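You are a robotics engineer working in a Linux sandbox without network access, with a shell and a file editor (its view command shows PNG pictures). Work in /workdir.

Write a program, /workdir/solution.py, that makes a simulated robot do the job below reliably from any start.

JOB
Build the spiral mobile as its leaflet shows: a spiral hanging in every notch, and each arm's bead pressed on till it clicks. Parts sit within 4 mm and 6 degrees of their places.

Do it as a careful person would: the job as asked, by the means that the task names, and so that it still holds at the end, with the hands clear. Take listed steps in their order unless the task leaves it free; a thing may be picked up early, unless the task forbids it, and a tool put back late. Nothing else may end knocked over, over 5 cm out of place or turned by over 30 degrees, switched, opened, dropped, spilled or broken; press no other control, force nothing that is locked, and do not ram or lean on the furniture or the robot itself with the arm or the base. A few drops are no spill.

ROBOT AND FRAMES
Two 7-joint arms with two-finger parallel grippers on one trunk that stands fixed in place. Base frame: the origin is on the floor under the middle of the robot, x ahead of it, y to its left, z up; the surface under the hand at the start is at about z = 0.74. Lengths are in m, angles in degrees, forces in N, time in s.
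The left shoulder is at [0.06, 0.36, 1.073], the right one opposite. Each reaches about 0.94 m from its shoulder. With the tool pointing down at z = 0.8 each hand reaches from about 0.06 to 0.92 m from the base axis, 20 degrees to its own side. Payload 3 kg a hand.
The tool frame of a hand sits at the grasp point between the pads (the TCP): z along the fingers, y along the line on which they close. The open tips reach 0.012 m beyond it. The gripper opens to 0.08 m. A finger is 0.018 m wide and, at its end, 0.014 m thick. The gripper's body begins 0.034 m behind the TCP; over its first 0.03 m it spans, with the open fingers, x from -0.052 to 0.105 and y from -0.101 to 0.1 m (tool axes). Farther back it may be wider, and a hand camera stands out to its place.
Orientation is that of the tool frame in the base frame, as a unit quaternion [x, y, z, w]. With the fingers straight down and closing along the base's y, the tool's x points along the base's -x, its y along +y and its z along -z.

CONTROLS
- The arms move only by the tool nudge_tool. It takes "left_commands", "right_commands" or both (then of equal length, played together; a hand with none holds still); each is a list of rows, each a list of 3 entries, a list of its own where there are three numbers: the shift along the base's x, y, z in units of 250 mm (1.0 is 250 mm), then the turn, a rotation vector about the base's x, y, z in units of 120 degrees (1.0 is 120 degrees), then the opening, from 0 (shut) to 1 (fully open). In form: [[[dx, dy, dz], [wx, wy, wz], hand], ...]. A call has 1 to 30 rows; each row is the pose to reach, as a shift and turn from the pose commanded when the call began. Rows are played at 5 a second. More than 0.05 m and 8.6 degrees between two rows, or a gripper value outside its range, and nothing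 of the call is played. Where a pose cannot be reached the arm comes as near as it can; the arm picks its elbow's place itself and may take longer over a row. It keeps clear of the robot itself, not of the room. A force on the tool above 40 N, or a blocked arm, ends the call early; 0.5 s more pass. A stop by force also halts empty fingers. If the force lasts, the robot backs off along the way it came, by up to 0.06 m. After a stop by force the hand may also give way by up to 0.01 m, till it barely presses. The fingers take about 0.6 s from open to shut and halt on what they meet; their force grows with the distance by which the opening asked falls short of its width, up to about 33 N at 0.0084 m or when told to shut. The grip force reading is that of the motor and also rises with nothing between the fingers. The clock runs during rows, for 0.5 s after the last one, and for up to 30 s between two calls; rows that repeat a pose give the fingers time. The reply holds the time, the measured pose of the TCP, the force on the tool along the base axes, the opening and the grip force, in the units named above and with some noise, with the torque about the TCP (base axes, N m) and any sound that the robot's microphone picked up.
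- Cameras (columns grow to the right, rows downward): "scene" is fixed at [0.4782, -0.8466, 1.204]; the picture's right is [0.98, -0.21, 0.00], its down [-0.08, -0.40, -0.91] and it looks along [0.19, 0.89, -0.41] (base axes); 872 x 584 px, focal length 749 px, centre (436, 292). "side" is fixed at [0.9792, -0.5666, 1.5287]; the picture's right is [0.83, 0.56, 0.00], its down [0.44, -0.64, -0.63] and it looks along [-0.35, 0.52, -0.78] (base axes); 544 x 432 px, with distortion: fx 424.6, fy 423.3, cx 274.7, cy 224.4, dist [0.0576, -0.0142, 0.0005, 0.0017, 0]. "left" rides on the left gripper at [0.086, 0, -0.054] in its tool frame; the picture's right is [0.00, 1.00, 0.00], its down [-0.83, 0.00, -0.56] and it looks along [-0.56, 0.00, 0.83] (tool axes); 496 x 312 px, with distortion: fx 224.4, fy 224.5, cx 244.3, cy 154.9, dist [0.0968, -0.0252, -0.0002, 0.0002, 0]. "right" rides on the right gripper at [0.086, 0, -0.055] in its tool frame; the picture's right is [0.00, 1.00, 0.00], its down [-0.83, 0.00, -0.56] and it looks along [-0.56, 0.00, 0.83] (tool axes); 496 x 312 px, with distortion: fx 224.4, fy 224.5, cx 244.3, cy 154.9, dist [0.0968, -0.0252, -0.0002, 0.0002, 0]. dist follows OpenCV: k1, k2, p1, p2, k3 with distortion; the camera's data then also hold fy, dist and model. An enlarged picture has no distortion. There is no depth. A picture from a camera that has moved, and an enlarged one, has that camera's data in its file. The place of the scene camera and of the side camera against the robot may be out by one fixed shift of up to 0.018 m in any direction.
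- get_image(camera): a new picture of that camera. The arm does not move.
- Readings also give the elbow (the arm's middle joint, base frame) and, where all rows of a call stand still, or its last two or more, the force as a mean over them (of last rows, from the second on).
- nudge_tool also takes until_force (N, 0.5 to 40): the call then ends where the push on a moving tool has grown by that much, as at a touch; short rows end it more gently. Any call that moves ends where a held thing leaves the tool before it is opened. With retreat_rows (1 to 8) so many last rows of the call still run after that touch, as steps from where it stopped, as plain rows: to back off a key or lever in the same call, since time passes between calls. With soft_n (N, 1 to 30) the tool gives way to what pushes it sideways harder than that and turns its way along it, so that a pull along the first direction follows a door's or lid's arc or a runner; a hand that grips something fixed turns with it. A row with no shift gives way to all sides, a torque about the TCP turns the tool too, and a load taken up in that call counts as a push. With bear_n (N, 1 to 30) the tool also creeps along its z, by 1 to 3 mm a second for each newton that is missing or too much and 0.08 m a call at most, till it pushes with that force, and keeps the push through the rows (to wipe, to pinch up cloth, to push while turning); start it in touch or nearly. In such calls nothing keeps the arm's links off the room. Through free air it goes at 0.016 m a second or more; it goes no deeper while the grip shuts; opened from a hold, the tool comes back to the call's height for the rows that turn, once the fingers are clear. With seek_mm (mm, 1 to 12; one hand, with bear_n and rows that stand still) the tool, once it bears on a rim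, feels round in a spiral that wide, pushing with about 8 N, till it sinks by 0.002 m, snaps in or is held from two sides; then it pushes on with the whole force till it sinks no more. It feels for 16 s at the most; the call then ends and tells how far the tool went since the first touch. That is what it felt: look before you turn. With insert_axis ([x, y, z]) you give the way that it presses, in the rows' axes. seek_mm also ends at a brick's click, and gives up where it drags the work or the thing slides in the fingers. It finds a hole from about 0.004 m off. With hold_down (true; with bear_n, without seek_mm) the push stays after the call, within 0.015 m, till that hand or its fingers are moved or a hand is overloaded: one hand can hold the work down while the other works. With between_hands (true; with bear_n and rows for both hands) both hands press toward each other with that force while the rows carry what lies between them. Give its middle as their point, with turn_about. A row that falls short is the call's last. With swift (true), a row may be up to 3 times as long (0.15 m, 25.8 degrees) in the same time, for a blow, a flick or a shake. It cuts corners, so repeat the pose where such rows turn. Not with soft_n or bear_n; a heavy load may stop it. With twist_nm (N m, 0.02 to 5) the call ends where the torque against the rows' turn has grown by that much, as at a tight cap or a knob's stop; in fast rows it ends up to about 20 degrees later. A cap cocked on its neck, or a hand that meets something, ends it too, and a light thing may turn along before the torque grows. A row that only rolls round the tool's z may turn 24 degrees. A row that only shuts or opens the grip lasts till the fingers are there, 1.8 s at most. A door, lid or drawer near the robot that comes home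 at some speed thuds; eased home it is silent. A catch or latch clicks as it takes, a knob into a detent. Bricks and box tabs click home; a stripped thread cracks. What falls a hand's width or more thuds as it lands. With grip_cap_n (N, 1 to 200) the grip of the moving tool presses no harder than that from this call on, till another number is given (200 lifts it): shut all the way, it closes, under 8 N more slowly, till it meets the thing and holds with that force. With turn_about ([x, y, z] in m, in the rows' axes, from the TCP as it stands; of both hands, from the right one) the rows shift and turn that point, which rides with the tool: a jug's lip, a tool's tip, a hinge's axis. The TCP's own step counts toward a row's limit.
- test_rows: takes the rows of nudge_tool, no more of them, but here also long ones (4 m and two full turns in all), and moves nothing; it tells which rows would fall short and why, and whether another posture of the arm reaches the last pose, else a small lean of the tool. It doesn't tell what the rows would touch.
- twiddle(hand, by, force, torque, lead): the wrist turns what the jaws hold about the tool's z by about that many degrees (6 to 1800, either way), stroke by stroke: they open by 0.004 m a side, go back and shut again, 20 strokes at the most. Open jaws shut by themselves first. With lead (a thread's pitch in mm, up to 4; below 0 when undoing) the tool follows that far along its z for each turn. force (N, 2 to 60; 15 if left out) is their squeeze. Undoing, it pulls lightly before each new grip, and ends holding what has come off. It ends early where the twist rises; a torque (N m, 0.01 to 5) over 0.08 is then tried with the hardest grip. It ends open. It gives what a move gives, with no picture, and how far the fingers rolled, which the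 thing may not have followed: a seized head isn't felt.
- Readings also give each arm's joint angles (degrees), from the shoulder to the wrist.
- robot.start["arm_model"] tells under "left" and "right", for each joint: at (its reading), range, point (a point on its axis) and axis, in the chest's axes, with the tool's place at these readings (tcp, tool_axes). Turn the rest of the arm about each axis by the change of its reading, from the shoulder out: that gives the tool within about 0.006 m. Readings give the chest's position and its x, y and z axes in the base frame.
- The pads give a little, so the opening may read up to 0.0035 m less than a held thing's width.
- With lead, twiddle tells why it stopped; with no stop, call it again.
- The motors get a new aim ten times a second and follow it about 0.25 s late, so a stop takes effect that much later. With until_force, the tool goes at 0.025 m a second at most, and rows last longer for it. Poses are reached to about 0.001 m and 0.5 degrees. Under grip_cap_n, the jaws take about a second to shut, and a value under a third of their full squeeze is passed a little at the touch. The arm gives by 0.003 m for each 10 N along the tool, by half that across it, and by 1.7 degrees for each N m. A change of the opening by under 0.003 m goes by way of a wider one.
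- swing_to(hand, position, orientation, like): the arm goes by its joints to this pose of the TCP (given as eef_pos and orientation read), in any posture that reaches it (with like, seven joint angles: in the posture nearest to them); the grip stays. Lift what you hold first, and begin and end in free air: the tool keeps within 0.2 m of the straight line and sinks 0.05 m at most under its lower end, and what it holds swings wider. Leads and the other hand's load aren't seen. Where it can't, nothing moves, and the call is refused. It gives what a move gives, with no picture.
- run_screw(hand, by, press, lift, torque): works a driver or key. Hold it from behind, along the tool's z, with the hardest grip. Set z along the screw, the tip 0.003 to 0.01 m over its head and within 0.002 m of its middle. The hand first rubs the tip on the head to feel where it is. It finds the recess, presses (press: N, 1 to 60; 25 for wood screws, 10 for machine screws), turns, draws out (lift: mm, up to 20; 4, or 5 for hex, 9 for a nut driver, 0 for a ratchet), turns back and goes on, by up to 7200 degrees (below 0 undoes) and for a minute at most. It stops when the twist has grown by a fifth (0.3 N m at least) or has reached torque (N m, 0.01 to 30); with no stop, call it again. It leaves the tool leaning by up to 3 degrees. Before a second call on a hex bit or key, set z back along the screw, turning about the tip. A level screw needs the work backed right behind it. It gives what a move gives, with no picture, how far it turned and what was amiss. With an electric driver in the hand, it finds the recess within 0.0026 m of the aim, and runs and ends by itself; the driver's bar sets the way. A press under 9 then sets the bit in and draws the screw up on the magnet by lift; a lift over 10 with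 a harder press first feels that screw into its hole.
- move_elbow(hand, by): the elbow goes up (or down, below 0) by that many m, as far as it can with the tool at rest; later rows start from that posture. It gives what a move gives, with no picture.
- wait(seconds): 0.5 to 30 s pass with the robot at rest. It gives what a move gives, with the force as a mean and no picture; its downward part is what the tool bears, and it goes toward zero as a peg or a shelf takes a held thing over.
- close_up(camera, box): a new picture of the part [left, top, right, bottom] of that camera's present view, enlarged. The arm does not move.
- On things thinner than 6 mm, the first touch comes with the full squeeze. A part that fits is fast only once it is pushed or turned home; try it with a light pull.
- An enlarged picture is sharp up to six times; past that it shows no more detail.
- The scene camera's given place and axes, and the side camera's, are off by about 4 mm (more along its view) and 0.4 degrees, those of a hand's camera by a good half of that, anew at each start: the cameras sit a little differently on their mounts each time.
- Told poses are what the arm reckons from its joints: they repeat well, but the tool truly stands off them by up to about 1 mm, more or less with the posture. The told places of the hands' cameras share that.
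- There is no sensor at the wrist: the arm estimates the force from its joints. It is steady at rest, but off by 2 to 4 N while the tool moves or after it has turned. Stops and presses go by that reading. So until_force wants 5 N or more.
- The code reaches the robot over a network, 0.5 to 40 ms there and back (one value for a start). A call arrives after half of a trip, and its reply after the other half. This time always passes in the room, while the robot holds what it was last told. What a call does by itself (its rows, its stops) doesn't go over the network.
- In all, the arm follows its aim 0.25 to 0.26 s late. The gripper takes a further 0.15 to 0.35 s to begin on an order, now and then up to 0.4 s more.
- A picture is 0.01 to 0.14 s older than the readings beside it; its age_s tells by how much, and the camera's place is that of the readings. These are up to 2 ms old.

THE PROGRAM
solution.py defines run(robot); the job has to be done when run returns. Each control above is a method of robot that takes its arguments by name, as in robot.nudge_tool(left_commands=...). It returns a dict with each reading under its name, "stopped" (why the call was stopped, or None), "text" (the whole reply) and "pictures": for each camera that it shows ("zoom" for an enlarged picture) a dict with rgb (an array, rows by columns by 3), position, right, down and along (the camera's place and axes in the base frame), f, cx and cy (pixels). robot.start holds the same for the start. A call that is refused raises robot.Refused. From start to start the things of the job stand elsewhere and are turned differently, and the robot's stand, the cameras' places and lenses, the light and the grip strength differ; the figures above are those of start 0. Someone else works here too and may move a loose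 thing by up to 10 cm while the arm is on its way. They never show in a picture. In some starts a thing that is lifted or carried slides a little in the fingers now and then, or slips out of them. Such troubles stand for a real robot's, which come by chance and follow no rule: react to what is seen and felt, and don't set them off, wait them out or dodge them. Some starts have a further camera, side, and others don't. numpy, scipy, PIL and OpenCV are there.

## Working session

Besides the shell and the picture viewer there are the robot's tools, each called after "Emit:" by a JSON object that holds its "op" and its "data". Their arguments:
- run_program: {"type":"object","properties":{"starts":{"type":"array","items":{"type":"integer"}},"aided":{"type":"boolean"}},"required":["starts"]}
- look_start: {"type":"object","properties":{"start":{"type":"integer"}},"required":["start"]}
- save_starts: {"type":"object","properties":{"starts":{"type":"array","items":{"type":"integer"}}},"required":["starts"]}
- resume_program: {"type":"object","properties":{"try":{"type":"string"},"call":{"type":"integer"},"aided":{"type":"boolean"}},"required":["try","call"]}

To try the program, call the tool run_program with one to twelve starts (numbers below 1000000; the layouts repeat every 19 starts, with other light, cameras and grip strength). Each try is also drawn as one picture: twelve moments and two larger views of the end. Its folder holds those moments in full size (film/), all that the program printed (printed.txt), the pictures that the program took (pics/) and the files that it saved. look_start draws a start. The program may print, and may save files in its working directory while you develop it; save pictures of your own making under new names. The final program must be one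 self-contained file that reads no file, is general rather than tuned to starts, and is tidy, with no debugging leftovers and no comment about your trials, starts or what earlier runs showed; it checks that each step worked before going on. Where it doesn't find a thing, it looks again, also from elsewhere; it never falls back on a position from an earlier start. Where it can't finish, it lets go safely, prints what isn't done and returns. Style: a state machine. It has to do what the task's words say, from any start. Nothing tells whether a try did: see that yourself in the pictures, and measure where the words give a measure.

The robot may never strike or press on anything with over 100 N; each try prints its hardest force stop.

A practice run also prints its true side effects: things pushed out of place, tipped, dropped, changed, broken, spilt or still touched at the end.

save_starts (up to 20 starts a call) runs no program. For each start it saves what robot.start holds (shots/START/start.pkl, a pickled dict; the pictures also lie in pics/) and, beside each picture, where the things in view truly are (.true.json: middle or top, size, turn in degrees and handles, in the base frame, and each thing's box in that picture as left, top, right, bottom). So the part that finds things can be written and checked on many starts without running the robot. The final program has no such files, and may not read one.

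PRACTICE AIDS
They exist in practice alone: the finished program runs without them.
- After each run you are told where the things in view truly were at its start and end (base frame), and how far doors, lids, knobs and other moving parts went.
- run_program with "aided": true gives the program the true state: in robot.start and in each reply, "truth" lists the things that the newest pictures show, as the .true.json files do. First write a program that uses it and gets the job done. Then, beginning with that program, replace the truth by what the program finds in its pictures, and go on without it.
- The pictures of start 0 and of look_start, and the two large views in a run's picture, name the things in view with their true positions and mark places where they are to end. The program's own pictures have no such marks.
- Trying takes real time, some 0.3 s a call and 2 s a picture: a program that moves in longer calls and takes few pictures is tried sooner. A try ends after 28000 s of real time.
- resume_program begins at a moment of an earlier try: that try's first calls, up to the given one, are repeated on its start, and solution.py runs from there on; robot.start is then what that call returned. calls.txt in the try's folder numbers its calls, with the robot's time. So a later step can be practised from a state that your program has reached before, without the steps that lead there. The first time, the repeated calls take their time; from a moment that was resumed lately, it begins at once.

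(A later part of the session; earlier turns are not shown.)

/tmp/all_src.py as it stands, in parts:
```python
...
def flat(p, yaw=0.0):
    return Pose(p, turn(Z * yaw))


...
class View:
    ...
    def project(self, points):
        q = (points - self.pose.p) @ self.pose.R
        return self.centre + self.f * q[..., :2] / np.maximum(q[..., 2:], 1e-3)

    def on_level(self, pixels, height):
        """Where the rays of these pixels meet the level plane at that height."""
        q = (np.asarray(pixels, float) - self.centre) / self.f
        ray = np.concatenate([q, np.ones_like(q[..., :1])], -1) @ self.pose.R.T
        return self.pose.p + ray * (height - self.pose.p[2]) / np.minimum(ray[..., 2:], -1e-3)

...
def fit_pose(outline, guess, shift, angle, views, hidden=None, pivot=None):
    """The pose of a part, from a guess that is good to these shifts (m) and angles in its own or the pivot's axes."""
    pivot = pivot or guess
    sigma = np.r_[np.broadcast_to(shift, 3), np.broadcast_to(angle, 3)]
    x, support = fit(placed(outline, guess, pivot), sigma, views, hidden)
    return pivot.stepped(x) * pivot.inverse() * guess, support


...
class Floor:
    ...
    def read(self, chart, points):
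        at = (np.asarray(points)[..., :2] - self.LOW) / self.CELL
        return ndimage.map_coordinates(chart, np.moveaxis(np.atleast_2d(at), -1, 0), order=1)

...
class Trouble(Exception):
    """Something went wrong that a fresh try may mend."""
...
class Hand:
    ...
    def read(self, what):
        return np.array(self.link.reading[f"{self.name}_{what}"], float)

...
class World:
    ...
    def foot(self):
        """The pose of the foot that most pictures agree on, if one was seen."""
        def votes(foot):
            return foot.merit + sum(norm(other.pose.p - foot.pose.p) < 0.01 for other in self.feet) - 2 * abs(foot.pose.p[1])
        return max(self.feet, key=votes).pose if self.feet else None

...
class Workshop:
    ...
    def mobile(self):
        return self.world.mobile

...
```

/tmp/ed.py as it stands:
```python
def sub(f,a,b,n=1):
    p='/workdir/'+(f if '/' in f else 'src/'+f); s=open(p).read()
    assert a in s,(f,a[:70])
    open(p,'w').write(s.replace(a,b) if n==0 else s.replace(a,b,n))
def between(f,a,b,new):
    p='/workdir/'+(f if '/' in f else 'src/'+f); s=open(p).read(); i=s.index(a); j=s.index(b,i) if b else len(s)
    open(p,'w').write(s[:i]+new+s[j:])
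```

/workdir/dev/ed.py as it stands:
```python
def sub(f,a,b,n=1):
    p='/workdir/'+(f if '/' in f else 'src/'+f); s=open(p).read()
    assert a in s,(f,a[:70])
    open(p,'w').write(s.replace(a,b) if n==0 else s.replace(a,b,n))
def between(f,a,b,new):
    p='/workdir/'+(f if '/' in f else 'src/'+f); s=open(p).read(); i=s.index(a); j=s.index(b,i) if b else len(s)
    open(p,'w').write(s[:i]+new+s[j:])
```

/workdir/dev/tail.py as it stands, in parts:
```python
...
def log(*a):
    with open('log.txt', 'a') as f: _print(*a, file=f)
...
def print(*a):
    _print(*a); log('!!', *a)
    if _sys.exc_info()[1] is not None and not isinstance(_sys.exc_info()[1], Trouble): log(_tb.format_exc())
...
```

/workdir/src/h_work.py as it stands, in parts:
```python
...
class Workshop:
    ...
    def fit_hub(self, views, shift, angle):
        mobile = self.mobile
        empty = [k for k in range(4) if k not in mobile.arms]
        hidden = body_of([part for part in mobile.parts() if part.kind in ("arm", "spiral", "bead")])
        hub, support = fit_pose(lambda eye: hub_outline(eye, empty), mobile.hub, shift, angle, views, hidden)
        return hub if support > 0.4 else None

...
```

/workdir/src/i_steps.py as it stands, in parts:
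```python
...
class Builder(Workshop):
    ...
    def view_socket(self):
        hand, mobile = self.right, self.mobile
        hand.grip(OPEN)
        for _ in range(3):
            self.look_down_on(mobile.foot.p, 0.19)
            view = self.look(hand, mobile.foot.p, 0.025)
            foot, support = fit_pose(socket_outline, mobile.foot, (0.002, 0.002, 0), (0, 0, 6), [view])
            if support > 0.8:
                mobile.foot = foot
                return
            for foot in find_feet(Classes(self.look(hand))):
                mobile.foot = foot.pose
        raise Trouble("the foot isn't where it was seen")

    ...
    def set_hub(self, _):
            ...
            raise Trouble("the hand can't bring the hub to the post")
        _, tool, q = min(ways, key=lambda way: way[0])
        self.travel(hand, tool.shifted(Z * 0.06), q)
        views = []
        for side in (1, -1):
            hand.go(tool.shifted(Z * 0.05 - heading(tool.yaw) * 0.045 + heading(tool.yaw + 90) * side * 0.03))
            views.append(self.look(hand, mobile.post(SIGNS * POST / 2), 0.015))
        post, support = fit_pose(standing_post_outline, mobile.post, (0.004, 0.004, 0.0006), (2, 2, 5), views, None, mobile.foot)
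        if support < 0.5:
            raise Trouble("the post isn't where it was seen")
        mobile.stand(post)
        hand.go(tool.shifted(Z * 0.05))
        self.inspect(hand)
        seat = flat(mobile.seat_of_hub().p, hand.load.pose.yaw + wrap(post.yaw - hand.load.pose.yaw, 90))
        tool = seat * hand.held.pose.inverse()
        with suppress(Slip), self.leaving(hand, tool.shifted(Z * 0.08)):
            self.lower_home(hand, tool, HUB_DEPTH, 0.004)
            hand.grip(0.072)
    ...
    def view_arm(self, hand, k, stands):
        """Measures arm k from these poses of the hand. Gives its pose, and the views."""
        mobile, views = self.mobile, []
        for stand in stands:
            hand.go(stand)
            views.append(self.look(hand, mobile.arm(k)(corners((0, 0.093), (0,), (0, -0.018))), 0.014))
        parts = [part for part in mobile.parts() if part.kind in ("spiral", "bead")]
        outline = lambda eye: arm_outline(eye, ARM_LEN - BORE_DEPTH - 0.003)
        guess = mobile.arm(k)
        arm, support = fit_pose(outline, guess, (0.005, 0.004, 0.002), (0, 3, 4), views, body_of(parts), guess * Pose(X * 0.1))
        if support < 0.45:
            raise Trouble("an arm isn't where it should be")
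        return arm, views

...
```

View /tmp/m.png

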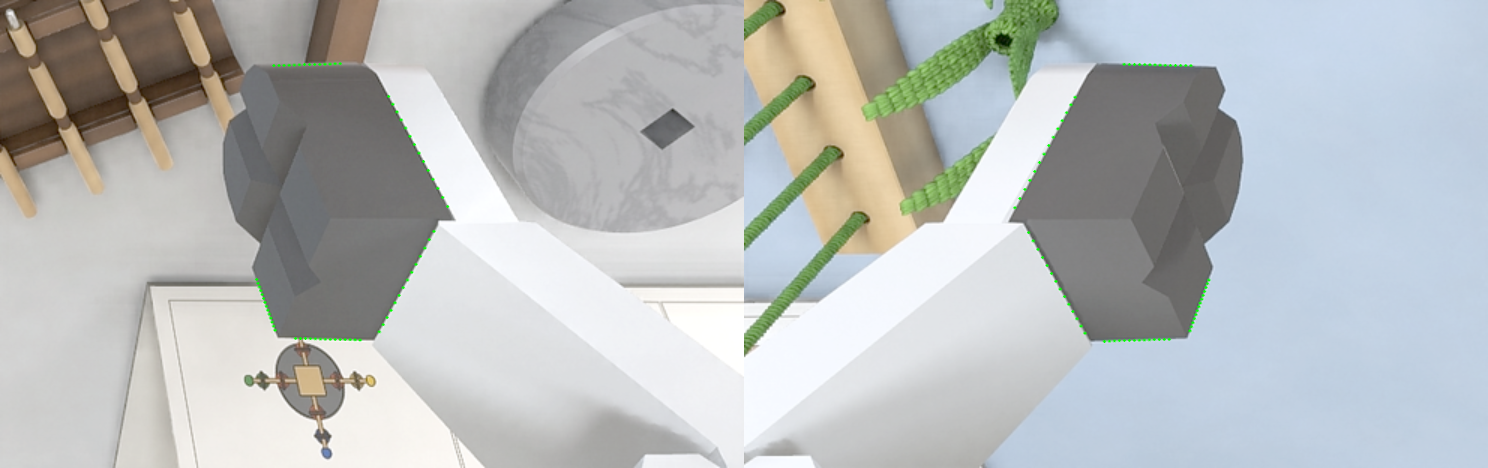

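```bash
cd /workdir && cat > /tmp/e.py <<'EOF'
exec(open('/workdir/dev/ed.py').read())
sub('src/i_steps.py','''            foot, support = fit_pose(socket_outline, mobile.foot, (0.002, 0.002, 0), (0, 0, 6), [view])
            if support > 0.8:
                mobile.foot = foot
''','''            foot, support = fit_pose(socket_outline, mobile.foot, (0.002, 0.002, 0.003), (0, 0, 6), [view])
            if support > 0.7:
                mobile.foot = flat(view.on_level(view.project(foot.p), mobile.foot.p[2]), foot.yaw)
''')
EOF
python3 /tmp/e.py; cat > dev/sups.py <<'EOF'
import sys,glob,re,collections,numpy as np
D=collections.defaultdict(list)
for r in sys.argv[1:]:
  for L in sorted(glob.glob(f'/workdir/runs/{r}_*/log.txt')):
    last=''
    for l in open(L):
        if l.startswith('== take'): last=l.split("'")[3].split()[-1]
        g=re.match(r'   fit (\d+) (\S+) sup=(\S+)',l)
        if g:
            w=g.group(2).split('<'); k=w[0]+':'+(last if w[0] in('close_in','inspect') else w[1] if len(w)>1 else '')
            D[k].append((float(g.group(3)),L.split('/')[3][-2:]+'#'+g.group(1)))
for k,v in sorted(D.items()):
    v.sort(); s=np.array([a for a,_ in v]); print(f'{k:28s} n={len(v):4d} p5={np.percentile(s,5):.2f} p25={np.percentile(s,25):.2f} med={np.median(s):.2f} ',*[f'{a:.2f}@{b}' for a,b in v[:6]])
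EOF
python3 dev/sups.py 039 042
```

```text
close_in:arm                 n=  60 p5=0.91 p25=0.95 med=0.97  0.88@68#13 0.88@75#61 0.91@64#63 0.91@66#60 0.91@75#17 0.92@72#35
close_in:bead                n=  99 p5=0.90 p25=0.96 med=0.97  0.85@71#157 0.90@66#147 0.90@69#144 0.90@71#1 0.90@75#145 0.90@75#163
close_in:hub                 n=  16 p5=0.79 p25=0.84 med=0.92  0.78@74#6 0.79@73#6 0.83@68#9 0.83@72#5 0.85@63#5 0.85@71#17
close_in:post                n=  26 p5=0.50 p25=0.62 med=0.86  0.37@64#3 0.49@64#6 0.53@60#4 0.53@66#4 0.54@64#19 0.59@68#4
close_in:spiral              n= 134 p5=0.84 p25=0.89 med=0.91  0.00@62#96 0.74@71#98 0.79@66#112 0.79@75#115 0.83@66#98 0.83@71#82
finish:                      n=  86 p5=0.00 p25=0.74 med=0.93  0.00@63#142 0.00@64#153 0.00@71#164 0.00@72#140 0.00@74#161 0.00@75#177
fit_hub:fit_arm              n=  60 p5=0.49 p25=0.60 med=0.84  0.45@63#12 0.47@75#30 0.48@75#18 0.49@62#12 0.49@75#62 0.52@66#30
fit_hub:view_hub             n= 672 p5=0.85 p25=0.91 med=0.95  0.71@68#165 0.77@71#113 0.77@75#77 0.78@74#44 0.79@63#134 0.80@63#116
fit_hub:watch_hub            n= 240 p5=0.74 p25=0.86 med=0.92  0.68@75#53 0.69@75#55 0.70@72#40 0.70@75#54 0.71@74#41 0.71@74#42
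inspect:arm                  n= 109 p5=0.60 p25=0.63 med=0.66  0.56@72#37 0.58@72#38 0.59@68#15 0.59@68#16 0.59@72#49 0.60@63#26
inspect:bead                 n=  60 p5=0.83 p25=0.91 med=0.94  0.74@62#114 0.76@60#105 0.81@68#144 0.83@60#113 0.83@74#128 0.87@66#140
inspect:hub                  n=  15 p5=0.75 p25=0.90 med=0.94  0.72@68#11 0.76@66#14 0.76@71#19 0.90@62#9 0.90@74#8 0.92@64#23
inspect:post                 n=  19 p5=0.75 p25=0.89 med=0.95  0.69@64#7 0.76@71#16 0.84@64#8 0.87@62#6 0.88@64#12 0.89@68#8
inspect:spiral               n= 208 p5=0.21 p25=0.84 med=0.88  0.13@68#103 0.14@68#102 0.16@68#92 0.16@74#94 0.18@68#87 0.18@68#97
set_hub:                     n=  15 p5=0.73 p25=0.83 med=0.93  0.68@64#22 0.75@72#6 0.80@66#13 0.83@68#10 0.84@75#12 0.86@60#7
true_arm:check_arm           n=  20 p5=0.79 p25=0.87 med=0.90  0.62@64#172 0.80@75#188 0.85@62#145 0.85@71#175 0.86@62#143 0.87@75#186
true_arm:press_bead          n=  60 p5=0.67 p25=0.82 med=0.88  0.59@75#138 0.62@74#130 0.65@71#146 0.67@75#152 0.69@77#121 0.70@72#122
view_arm:come_to_arm         n= 197 p5=0.70 p25=0.79 med=0.83  0.60@64#132 0.64@74#127 0.64@77#126 0.67@75#172 0.68@71#135 0.68@71#159
view_arm:seat_arm            n=  89 p5=0.94 p25=0.96 med=0.97  0.92@64#74 0.93@63#32 0.93@63#58 0.93@75#70 0.94@63#56 0.94@63#60
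view_arm:true_arm            n=  80 p5=0.67 p25=0.74 med=0.78  0.59@75#137 0.65@72#121 0.66@74#129 0.67@64#171 0.67@66#151 0.69@62#123
view_arm:true_up             n= 121 p5=0.70 p25=0.77 med=0.81  0.63@75#139 0.65@74#124 0.67@72#87 0.69@63#108 0.69@74#110 0.69@83#94
view_socket:set_post         n=  53 p5=0.50 p25=0.50 med=0.50  0.50@70#10 0.50@70#11 0.50@70#12 0.50@70#13 0.50@70#14 0.50@70#15
```

```bash
cd /workdir && python3 - <<'EOF'
import cv2,numpy as np,glob
ims=[cv2.imread(glob.glob(f'/workdir/runs/0[34][29]_start{s}/f{n:03d}.jpg')[0]) for s,n in ((63,12),(75,30),(75,138))]
cv2.imwrite('/tmp/m.png',np.vstack(ims))
EOF
```

```text
(no output)
```

View /tmp/m.png

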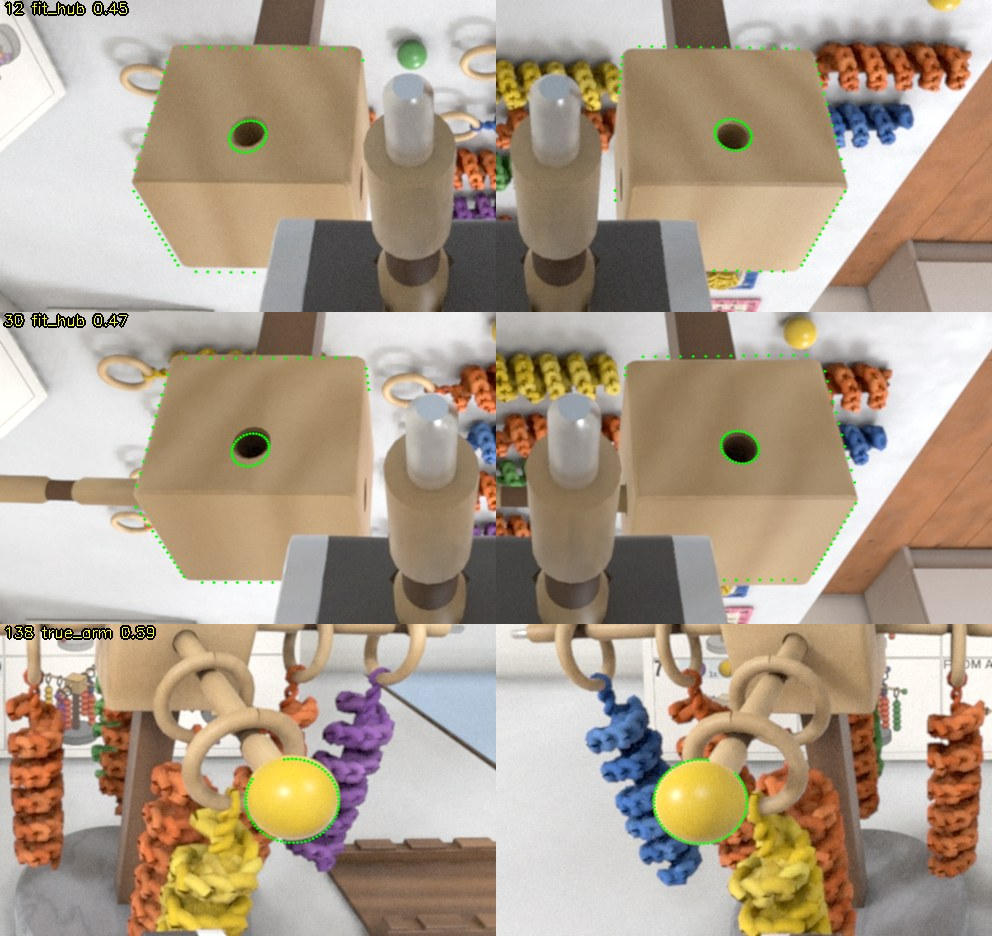

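```bash
cd /workdir && cat > /tmp/e.py <<'EOF'
exec(open('/workdir/dev/ed.py').read())
sub('src/h_work.py','        return hub if support > 0.4 else None','        return hub if support > (0.4 if len(views) == 1 else 0.3) else None')
sub('src/i_steps.py','''        if support < 0.5:
            raise Trouble("the post isn't''','''        if support < 0.4:
            raise Trouble("the post isn't''')
sub('src/i_steps.py','''        if support < 0.45:
            raise Trouble("an arm isn't''','''        if support < 0.4:
            raise Trouble("an arm isn't''')
EOF
python3 /tmp/e.py; grep -n "close_in<take<fetch<set_post\|EXAM\|^!!\|go<take<fetch.*stopped in" runs/042_start71/log.txt | sed 's/ q=\[[^]]*\] / /' | cut -c1-150 | head -24
```

```text
59:   fit 3 close_in<take<fetch<set_post sup=0.99 p=[ 0.7027 -0.0897  0.749 ] yaw=0.0 d=[ 0.  -0.3 -0.3] r=[0. 0. 0.] 
62:[51] t=76 nudge r step<go<take<fetch p=[0.7027, -0.0898, 0.7732] F=[-0.1, 0.5, -0.1] o=0.0399 stopped in row 3 (right hand): the force on the tool 
66:!! Trouble with the post in the foot: the fingers met something above the post.
74:   EXAM 4 post views=3: [ 0.702 -0.089  0.748] yaw=175 askew=0
81:   fit 6 close_in<take<fetch<set_post sup=0.91 p=[ 0.7015 -0.0891  0.7476] yaw=174.5 d=[-0.   0.4  0.2] r=[-0.1  0.   0. ] 
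84:[71] t=114 nudge r step<go<take<fetch p=[0.7019, -0.0892, 0.7714] F=[-0.3, 1.1, 0.9] o=0.0399 stopped in row 3 (right hand): the force on the tool 
88:!! Trouble with the post in the foot: the fingers met something above the post.
96:   EXAM 7 post views=3: [ 0.702 -0.089  0.749] yaw=175 askew=1
103:   fit 9 close_in<take<fetch<set_post sup=0.91 p=[ 0.7027 -0.0894  0.7487] yaw=175.2 d=[ 0.   0.1 -1.1] r=[-0.1 -0.  -0. ] 
106:[91] t=151 nudge r step<go<take<fetch p=[0.7025, -0.0888, 0.7713] F=[-1.0, 0.1, 1.5] o=0.0399 stopped in row 3 (right hand): the force on the tool
110:!! Trouble with the post in the foot: the fingers met something above the post.
118:   EXAM 10 post views=3: [ 0.701 -0.09   0.752] yaw=175 askew=4
146:   EXAM 13 post views=3: [ 0.681 -0.08   0.748] yaw=119 askew=0
153:   fit 15 close_in<take<fetch<set_post sup=0.98 p=[ 0.6814 -0.0792  0.7483] yaw=118.9 d=[ 0.   0.1 -0.7] r=[ 0. -0.  0.] 
420:[392] t=591 nudge l step<go<take<fetch p=[0.7032, 0.2855, 0.7622] F=[0.6, -0.5, 1.5] o=0.0461 stopped in row 3 (left hand): the force on the tool 
424:!! Trouble with the inner spirals: the fingers met something above the orange spiral.
435:   EXAM 71 orange spiral views=3: 
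443:   EXAM 72 orange spiral views=3: [0.662 0.296 0.752] yaw=7 askew=1 roll=1
675:   EXAM 99 orange spiral views=3: [0.678 0.42  0.757] yaw=7 askew=4 roll=-0
1315:!! The mobile is built.
```

```bash
cd /workdir && wc -l src/*.py && ls runs | tail -20
```

```text
   113 src/a_head.py
   208 src/b_fit.py
   105 src/c_shapes.py
   234 src/d_find.py
   147 src/d_lost.py
   431 src/e_plan.py
   318 src/f_hand.py
   126 src/g_world.py
   549 src/h_work.py
   580 src/i_steps.py
  2811 total
038_start76
038_start78
039_start60
039_start62
039_start63
039_start64
039_start66
039_start68
040_start68
041_start68
042_start69
042_start70
042_start71
042_start72
042_start73
042_start74
042_start75
042_start77
042_start80
042_start83
```

```bash
cd /workdir && cat src/a_head.py src/b_fit.py src/c_shapes.py
```

```text
"""Builds the spiral mobile.

The foot is used as a turntable: the right hand turns it by the hub, so that every arm is worked on
while it points at the robot. All places come from the hand cameras, which are first calibrated on
the robot's own finger pads.
"""
from collections import Counter, namedtuple
from contextlib import contextmanager, suppress
from enum import Enum
from itertools import chain as chained, islice, product

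import cv2
import numpy as np
from scipy import ndimage
from scipy.spatial import distance
from scipy.spatial.transform import Rotation

X, Y, Z = np.eye(3)
HANDS = ("left", "right")
SIDE = {"left": 1, "right": -1}

TABLE = 0.74

# Sizes of the parts (m).
FOOT_R, FOOT_H = 0.07, 0.03
SOCKET, SOCKET_DEPTH = 0.0184, 0.024
POST = np.array([0.018, 0.018, 0.178])
HUB = np.array([0.056, 0.056, 0.044])
HUB_DEPTH, BORE_UP, BORE_R, BORE_DEPTH = 0.020, 0.008, 0.0048, 0.018
ARM_LEN, ARM_R, ARM_LIES = 0.121, 0.004, 0.020
PIN_LEN, PIN_R, NOTCH_R, NOTCH_W = 0.009, 0.002, 0.003, 0.008
NOTCH = {"outer": 0.030, "inner": 0.071}
RING_R, RING_TUBE = 0.01475, 0.00272
COIL_R, COIL_FROM, COIL_TO = 0.014, 0.030, 0.130
BEAD_R, BEAD_LIES = 0.010, 0.007

# The leaflet's outer spirals and beads, counter-clockwise from above.
COLOURS = ("green", "blue", "yellow", "purple")


# ---------------------------------------------------------------- geometry

def unit(v):
    v = np.asarray(v, float)
    return v / (np.linalg.norm(v, axis=-1, keepdims=True) + 1e-12)


def norm(v):
    return float(np.linalg.norm(v))


def turn(vector):
    """Rotation matrix of a rotation vector in degrees."""
    return cv2.Rodrigues(np.radians(np.asarray(vector, float)))[0]


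def turn_of(R):
    return np.degrees(Rotation.from_matrix(R).as_rotvec())


def heading(azimuth):
    return np.array([np.cos(np.radians(azimuth)), np.sin(np.radians(azimuth)), 0.0])


def azimuth_of(v):
    return float(np.degrees(np.arctan2(v[1], v[0])))


def wrap(angle, period=360):
    return (angle + period / 2) % period - period / 2


def lean(azimuth, tilt=0.0, camera_ahead=False):
    """Tool axes with the fingers swung by tilt from straight down toward azimuth."""
    down = np.diag([1.0, -1, -1]) if camera_ahead else np.diag([-1.0, 1, -1])
    return turn(Z * azimuth) @ turn(-Y * tilt) @ down


class Pose:
    """A place and axes; a * b chains them, a(points) carries points out of a's frame."""

    def __init__(self, p=(0, 0, 0), R=None):
        self.p = np.array(p, float)
        self.R = np.eye(3) if R is None else np.array(R, float)

    def __mul__(self, other):
        return Pose(self(other.p), self.R @ other.R)

    def __call__(self, points):
        return np.asarray(points, float) @ self.R.T + self.p

    def inverse(self):
        return Pose(-self.R.T @ self.p, self.R.T)

    def shifted(self, shift):
        return Pose(self.p + shift, self.R)

    def stepped(self, x):
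        """Moved by x[:3] and turned by x[3:6] degrees, both in its own axes."""
        return Pose(self(x[:3]), self.R @ turn(x[3:6]))

    def toward(self, other, share):
        return Pose(self.p + (other.p - self.p) * share, turn(turn_of(other.R @ self.R.T) * share) @ self.R)

    @property
    def yaw(self):
        return azimuth_of(self.R[:, 0])


def flat(p, yaw=0.0):
    return Pose(p, turn(Z * yaw))


# ---------------------------------------------------------------- pictures and outline fitting

# A tint is one or two weightings of red, green and blue that rise from outside a part to inside it.
DARK = -np.ones(3) / 3
WARM = np.array([1.0, 0.0, -1.0])
DARK_WOOD = np.r_[DARK + 0.5 * WARM, WARM]
LIGHT_WOOD = np.r_[WARM, -0.3, 0.8, 0.0]


def camera_of(picture):
    return Pose(picture["position"], np.array([picture[k] for k in ("right", "down", "along")]).T)


class View:
    """An undistorted picture with the pose of its camera (x right, y down, z ahead)."""

    def __init__(self, picture, pose, white=np.ones(3), tool=None, opening=None):
        self.pose = pose
        self.f, self.centre = picture["f"], np.array([picture["cx"], picture["cy"]])
        self.rgb = (picture["rgb"] / white).astype(np.float32)
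        self.smooth = cv2.GaussianBlur(self.rgb, (0, 0), 1.0)
        self.size = np.array(self.rgb.shape[1::-1])
        self.tool, self.covered = tool, np.zeros(self.rgb.shape[:2], np.uint8)
        self.screens = np.zeros((0, 4))
        if opening is not None:
            for side in (1, -1):
                for finger in FINGER_BLOCKS:
                    pixels = np.clip(self.project(tool((finger + Y * opening / 2) * [1, side, 1])), -9000, 9000)
                    cv2.fillConvexPoly(self.covered, cv2.convexHull(pixels.astype(np.int32)), 1)

    def project(self, points):
        q = (points - self.pose.p) @ self.pose.R
        return self.centre + self.f * q[..., :2] / np.maximum(q[..., 2:], 1e-3)

    def on_level(self, pixels, height):
        """Where the rays of these pixels meet the level plane at that height."""
        q = (np.asarray(pixels, float) - self.centre) / self.f
        ray = np.concatenate([q, np.ones_like(q[..., :1])], -1) @ self.pose.R.T
        return self.pose.p + ray * (height - self.pose.p[2]) / np.minimum(ray[..., 2:], -1e-3)

    def sample(self, pixels, image=None):
        pixels = pixels.astype(np.float32)
        return cv2.remap(self.smooth if image is None else image, pixels[..., 0], pixels[..., 1],
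                         cv2.INTER_LINEAR, borderMode=cv2.BORDER_REPLICATE)

    def shows(self, points, margin=4):
        """Which points lie in the picture and not behind the camera's own fingers."""
        pixels = self.project(points)
        inside = np.all((pixels > margin) & (pixels < self.size - 1 - margin), -1)
        at = np.clip(pixels, 0, self.size - 1).astype(int)
        return inside & (self.covered[at[..., 1], at[..., 0]] == 0)


def screened(points, eye, screens):
    """Which points have one of these balls (rows of place and radius) between them and the eye."""
    rays, centres = np.atleast_2d(points) - eye, screens[:, :3] - eye
    along = unit(rays) @ centres.T
    aside = np.sum(centres ** 2, 1) - along ** 2
    return np.any((along > 0) & (along < np.linalg.norm(rays, axis=1)[:, None]) & (aside < screens[:, 3] ** 2), 1)


def corners(xs, ys, zs):
    return np.array([[x, y, z] for x in xs for y in ys for z in zs], float)


FINGER_BLOCKS = (corners((-0.0095, 0.0095), (0.0, 0.0145), (-0.010, 0.0125)),
                 np.vstack([corners((-0.010, 0.010), (0.007, 0.0155), (-0.008,)),
                            corners((-0.013, 0.013), (0.007, 0.028), (-0.036,))]))


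def edge(points, along, inward, tint, seen=True):
    """Outline points as rows: place, direction, way to the inside, what marks the inside, whether seen."""
    rows = np.empty((len(points), 16))
    rows[:, :3], rows[:, 3:6], rows[:, 6:9], rows[:, 9:15], rows[:, 15] = points, along, inward, np.resize(tint, 6), seen
    return rows


def spaced(a, b, count):
    return np.asarray(a, float) + np.outer((np.arange(count) + 0.5) / count, np.subtract(b, a))


def line_edge(a, b, inward, tint, count, seen=True):
    return edge(spaced(a, b, count), unit(np.subtract(b, a)), inward, tint, seen)


def circle(centre, u, v, radius, angles):
    """Points of a circle in the plane of u and v, with their tangents and outward directions."""
    c, s = np.cos(np.radians(angles))[:, None], np.sin(np.radians(angles))[:, None]
    return centre + radius * (c * u + s * v), c * v - s * u, c * u + s * v


def tube_edge(points, along, radius, eye, tint):
    side = unit(np.cross(along, points - eye))
    return np.vstack([edge(points + s * radius * side, along, -s * side, tint) for s in (1, -1)])


def box_edge(half, eye, tint, rounded, pitch=0.004, trim=0.003):
    """The silhouette of a box about the origin, whose edges along x, y and z are rounded by these radii."""
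    rows = []
    for k in range(3):
        i, j = (k + 1) % 3, (k + 2) % 3
        for a in (1, -1):
            for b in (1, -1):
                mid, end = np.zeros(3), np.eye(3)[k] * (half[k] - trim)
                mid[i], mid[j] = a * (half[i] - rounded[k]), b * (half[j] - rounded[k])
                out = unit(np.cross(end, eye - mid))
                out *= np.sign(out @ mid)
                seen = (a * eye[i] > half[i]) != (b * eye[j] > half[j])
                mid += out * rounded[k]
                rows.append(line_edge(mid - end, mid + end, -out, tint, max(8, int(2 * half[k] / np.resize(pitch, 3)[k])), seen))
    return np.vstack(rows)


def placed(outline, pose, pivot):
    """Turns the outline of a part in its own frame into one that rides on a six-number step of the pivot."""
    riding = pivot.inverse() * pose

    def moved(x, view):
        at = pivot.stepped(x) * riding
        rows = outline(at.inverse()(view.pose.p))
        rows[:, :3], rows[:, 3:6], rows[:, 6:9] = at(rows[:, :3]), rows[:, 3:6] @ at.R.T, rows[:, 6:9] @ at.R.T
        return rows
    return moved


def probe(outline, x, sigma, view, hidden):
    """Pixels and inward normals of the seen outline, and how each unknown moves it along them."""
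    rows = outline(x, view)
    keep = (rows[:, 15] > 0) & view.shows(rows[:, :3])
    keep &= ~screened(rows[:, :3], view.pose.p, view.screens if hidden is None else np.vstack([view.screens, hidden]))
    rows = rows[keep]
    pixels = view.project(rows[:, :3])
    along = unit(view.project(rows[:, :3] + 1e-4 * rows[:, 3:6]) - pixels)
    normal = along[:, ::-1] * [1, -1]
    normal *= np.sign(np.sum(normal * (view.project(rows[:, :3] + 1e-4 * rows[:, 6:9]) - pixels), 1))[:, None]
    slope = np.zeros((len(rows), len(x)))
    for k in np.flatnonzero(sigma):
        nudged = view.project(outline(x + np.eye(len(x))[k] * sigma[k] * 0.01, view)[keep, :3])
        slope[:, k] = np.sum((nudged - pixels) * normal, 1) * 100
    return pixels, normal, rows[:, 9:15].reshape(-1, 2, 3), slope


def edge_profiles(view, pixels, normal, tint, width):
    """How strongly the inside's tint sets in at each step along the normals."""
    steps = np.arange(-width - 1, width + 2)[None, :, None]
    along = normal[:, None, ::-1] * [1, -1]
    colour = sum(view.sample(pixels[:, None] + steps * normal[:, None] + k * along) for k in (-1.5, 0, 1.5)) / 3
    rise = (colour[:, 2:] - colour[:, :-2]) @ tint.transpose(0, 2, 1)
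    return rise.max(2) / (colour.mean((1, 2))[:, None] + 10)


def coarse_step(strength, slope, offset, reach, random):
    """The step of the unknowns that lays most outline points on edges, by annealed sampling."""
    score = np.maximum(strength, 0)
    score = score / (score + 0.06)
    width, rows = score.shape[1] // 2, np.arange(len(score))
    typical = np.median(np.linalg.norm(slope, axis=1))
    elite, spread = np.zeros((1, slope.shape[1])), 1.3 * reach
    while True:
        blur = max(1.0, 0.22 * spread * typical)
        soft = ndimage.gaussian_filter1d(ndimage.maximum_filter1d(score, 2 * int(blur) + 1, axis=1), blur, axis=1)
        tries = elite[random.integers(len(elite), size=1500)] + spread * random.standard_normal((1500, slope.shape[1]))
        tries = np.vstack([tries, elite])
        at = np.clip(np.rint(tries @ slope.T).astype(int) + width, 0, 2 * width)
        merit = soft[rows, at].mean(1) - 0.004 * np.sum((tries + offset) ** 2, 1)
        elite = tries[np.argsort(-merit)[:25]]
        if spread * typical < 1.0:
            return elite[0]
        spread *= 0.55


def fit(outline, sigma, views, hidden=None, search=(1.0, 0.25)):
    """Lays an outline on the edges in the views. Gives the unknowns and the share of points that found an edge."""
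    sigma = np.asarray(sigma, float)
    z, support, random = np.zeros(len(sigma)), 0.0, np.random.default_rng(0)
    for reach in (*search, 0, 0, 0):
        probes = [(v, probe(outline, z * sigma, sigma, v, hidden)) for v in views]
        probes = [(v, p) for v, p in probes if len(p[0])]
        if sum(len(p[0]) for _, p in probes) < 12:
            return z * sigma, 0.0
        slope = np.vstack([p[3] for _, p in probes])
        width = int(np.clip(3 * reach * np.linalg.norm(slope, axis=1).max(), 4, 120))
        strength = np.vstack([edge_profiles(v, *p[:3], width) for v, p in probes])
        if reach:
            z += coarse_step(strength, slope, z, reach, random) * (sigma > 0)
            continue
        rows = np.arange(len(slope))
        peak = np.argmax((strength * np.exp(-np.arange(-width, width + 1) ** 2 / 32))[:, 1:-1], 1) + 1
        before, top, after = (strength[rows, peak + k] for k in (-1, 0, 1))
        gap = peak - width + np.clip(0.5 * (before - after) / np.minimum(before - 2 * top + after, -1e-6), -1, 1)
        trust = np.clip(top / 0.05, 0, 1) ** 2 * (top >= np.maximum(before, after))
        step = np.zeros(len(z))
        for _ in range(6):
            weight = trust / (1 + (gap - slope @ step) ** 2) ** 2 / 4
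            step = np.linalg.solve(slope.T * weight @ slope + np.eye(len(z)), slope.T @ (weight * gap) - z)
        z += step
        support = float(np.mean((trust > 0.3) & (np.abs(gap - slope @ step) < 1.5)))
    return z * sigma, support


def fit_pose(outline, guess, shift, angle, views, hidden=None, pivot=None):
    """The pose of a part, from a guess that is good to these shifts (m) and angles in its own or the pivot's axes."""
    pivot = pivot or guess
    sigma = np.r_[np.broadcast_to(shift, 3), np.broadcast_to(angle, 3)]
    x, support = fit(placed(outline, guess, pivot), sigma, views, hidden)
    return pivot.stepped(x) * pivot.inverse() * guess, support


# ---------------------------------------------------------------- outlines of the parts
# Each takes the camera's place in the part's own frame. The frames:
#   foot: at the socket's mouth, z up            post: in the middle, z along it
#   hub: in the middle, z up                     arm: at the pin's tip, x to the blunt end
#   spiral: in the ring, x away from the coil    bead: in the middle, z away from its hole
#   leaflet: middle of its lower edge, x into the card's back, y along that edge

TINTS = {"orange": (0.9, -0.25, -0.65), "yellow": (0.55, 0.45, -1.0), "green": (-0.5, 1.0, -0.5),
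         "blue": (-0.9, -0.1, 1.0), "purple": (0.3, -1.0, 0.7)}
CARD_HALF, CARD_HIGH, CARD_UP = 0.21, 0.315, np.array([0.5, 0.0, 0.866])
PAD_LINES = np.array([[[8.83, 9.79, -4.3], [8.73, 9.84, 7.2], [0, -1, 0]],
                      [[8.30, 8.40, -5.3], [-7.50, 8.37, -5.38], [0, -1, 0]],
                      [[-8.58, 1.50, -5.05], [-8.65, 7.50, -5.18], [1, 0, 0]],
                      [[7.44, 1.50, 11.27], [7.58, 8.00, 11.36], [-1, 0, -1]],
                      [[-8.97, 0.36, -4.3], [-8.97, 0.29, 0.7], [0, 1, 0]]]) / 1000


def pad_outline(x, view):
    """The edges of the dark finger pads, as a camera sees them that sits off its told place by x."""
    at = view.pose * Pose().stepped(x).inverse() * view.pose.inverse() * view.tool
    rows = []
    for mirror in ([1, 1, 1], [1, -1, 1]):
        for a, b, inward in PAD_LINES:
            rows.append(line_edge(at((a + Y * 0.04) * mirror), at((b + Y * 0.04) * mirror),
                                  at.R @ unit(inward * mirror), DARK, 14))
    return np.vstack(rows)


def socket_outline(eye):
    half = SOCKET / 2
    sides = [(heading(a), heading(a + 90)) for a in (0, 90, 180, 270)]
    return np.vstack([line_edge(half * (d - 0.8 * t), half * (d + 0.8 * t), -d, DARK, 12) for d, t in sides])


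def post_outline(eye, pitch=0.005):
    return box_edge(POST / 2, eye, DARK_WOOD, (0.0025, 0.0025, 0.0005), pitch, 0.002)


def standing_post_outline(eye):
    rows = post_outline(eye, (0.001, 0.001, 0.008))
    rows[rows[:, 2] < SOCKET_DEPTH + 0.002 - POST[2] / 2, 15] = False
    return rows


def hub_outline(eye, bores=range(4)):
    """The hub's silhouette and the mouths of its socket and of these empty bores."""
    socket = socket_outline(eye)
    socket[:, 2], socket[:, 15] = -HUB[2] / 2, unit(eye + Z * HUB[2] / 2)[2] < -0.25
    rows = [box_edge(HUB / 2, eye, LIGHT_WOOD, (0.001, 0.001, 0.003)), socket]
    for face in (heading(90 * k) for k in bores):
        points, along, out = circle(face * HUB[0] / 2 + Z * BORE_UP, np.cross(Z, face), Z, BORE_R, np.arange(0, 360, 10))
        rows.append(edge(points, along, -out, DARK - 0.5 * WARM, unit(eye - face * HUB[0] / 2) @ face > 0.4))
    return np.vstack(rows)


def arm_outline(eye, upto=ARM_LEN):
    """The sides of an arm's wood, the borders of its dark notches and its end at the pin."""
    up = unit(eye * [0, 1, 1])
    side = np.cross(X, up)
    borders = [n + s * NOTCH_W / 2 for n in NOTCH.values() for s in (-1, 1)]
    rows = []
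    for a, b, count in zip([PIN_LEN - 0.001] + borders[1::2], borders[::2] + [upto], (8, 12, 12)):
        rows.append(tube_edge(spaced(X * (a + 0.002), X * (b - 0.002), count), X, ARM_R, eye, LIGHT_WOOD))
    for x, into in zip(borders, (X, -X, X, -X)):
        points, along, _ = circle(X * x, up, side, NOTCH_R, np.linspace(-45, 45, 9))
        shoulder = circle(X * x - into * 0.002, up, side, ARM_R, np.linspace(-35, 35, 9))[0]
        grazing = into @ unit(X * x - eye) > 0.89
        rows.append(edge(shoulder if grazing else points, along, into, DARK))
    for first in (35, -65):
        points, along, _ = circle(X * PIN_LEN, up * np.sign(eye[0] - PIN_LEN), side, ARM_R, first + np.linspace(0, 30, 4))
        rows.append(edge(points, along, X, LIGHT_WOOD))
    return np.vstack(rows)


def ring_outline(eye):
    points, along, _ = circle(np.zeros(3), X, Y, RING_R, np.arange(-150, 151, 7.5))
    return tube_edge(points, along, RING_TUBE, eye, LIGHT_WOOD)


def bead_outline(eye, colour, radius=BEAD_R):
    far = norm(eye)
    u = unit(np.cross(eye, [0.3, 0.5, 0.1]))
    points, along, out = circle(eye * (radius / far) ** 2, u, unit(np.cross(eye, u)),
                                radius * np.sqrt(1 - (radius / far) ** 2), np.arange(0, 360, 5))
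    tint = np.r_[np.array(TINTS[colour]) + DARK, 1.5 * DARK]
    return edge(points, along, -out, tint, points[:, 2] > -BEAD_LIES + 0.001)


def fit_bead(bead, shift, views, pivot=None):
    """The like of fit_pose for a bead, whose shaded rim makes it seem larger or smaller from camera to camera."""
    pivot = pivot or bead.pose

    def outline(x, view):
        return placed(lambda eye: bead_outline(eye, bead.colour, BEAD_R + x[6]), bead.pose, pivot)(x[:6], view)
    x, support = fit(outline, [*shift, 0, 0, 0, 0.0003], views)
    return bead.pose.shifted(pivot.R @ x[:3]), support


def leaflet_outline(eye):
    """The lines of the leaflet's printed grid."""
    rows = [line_edge(Y * y + CARD_UP * 0.012, Y * y + CARD_UP * 0.19, Y, DARK, 20) for y in (-0.201, -0.067, 0.067, 0.201)]
    rows += [line_edge(CARD_UP * up - Y * 0.2, CARD_UP * up + Y * 0.2, CARD_UP, DARK, 30) for up in (0.011, 0.098, 0.186)]
    return np.vstack(rows)
```

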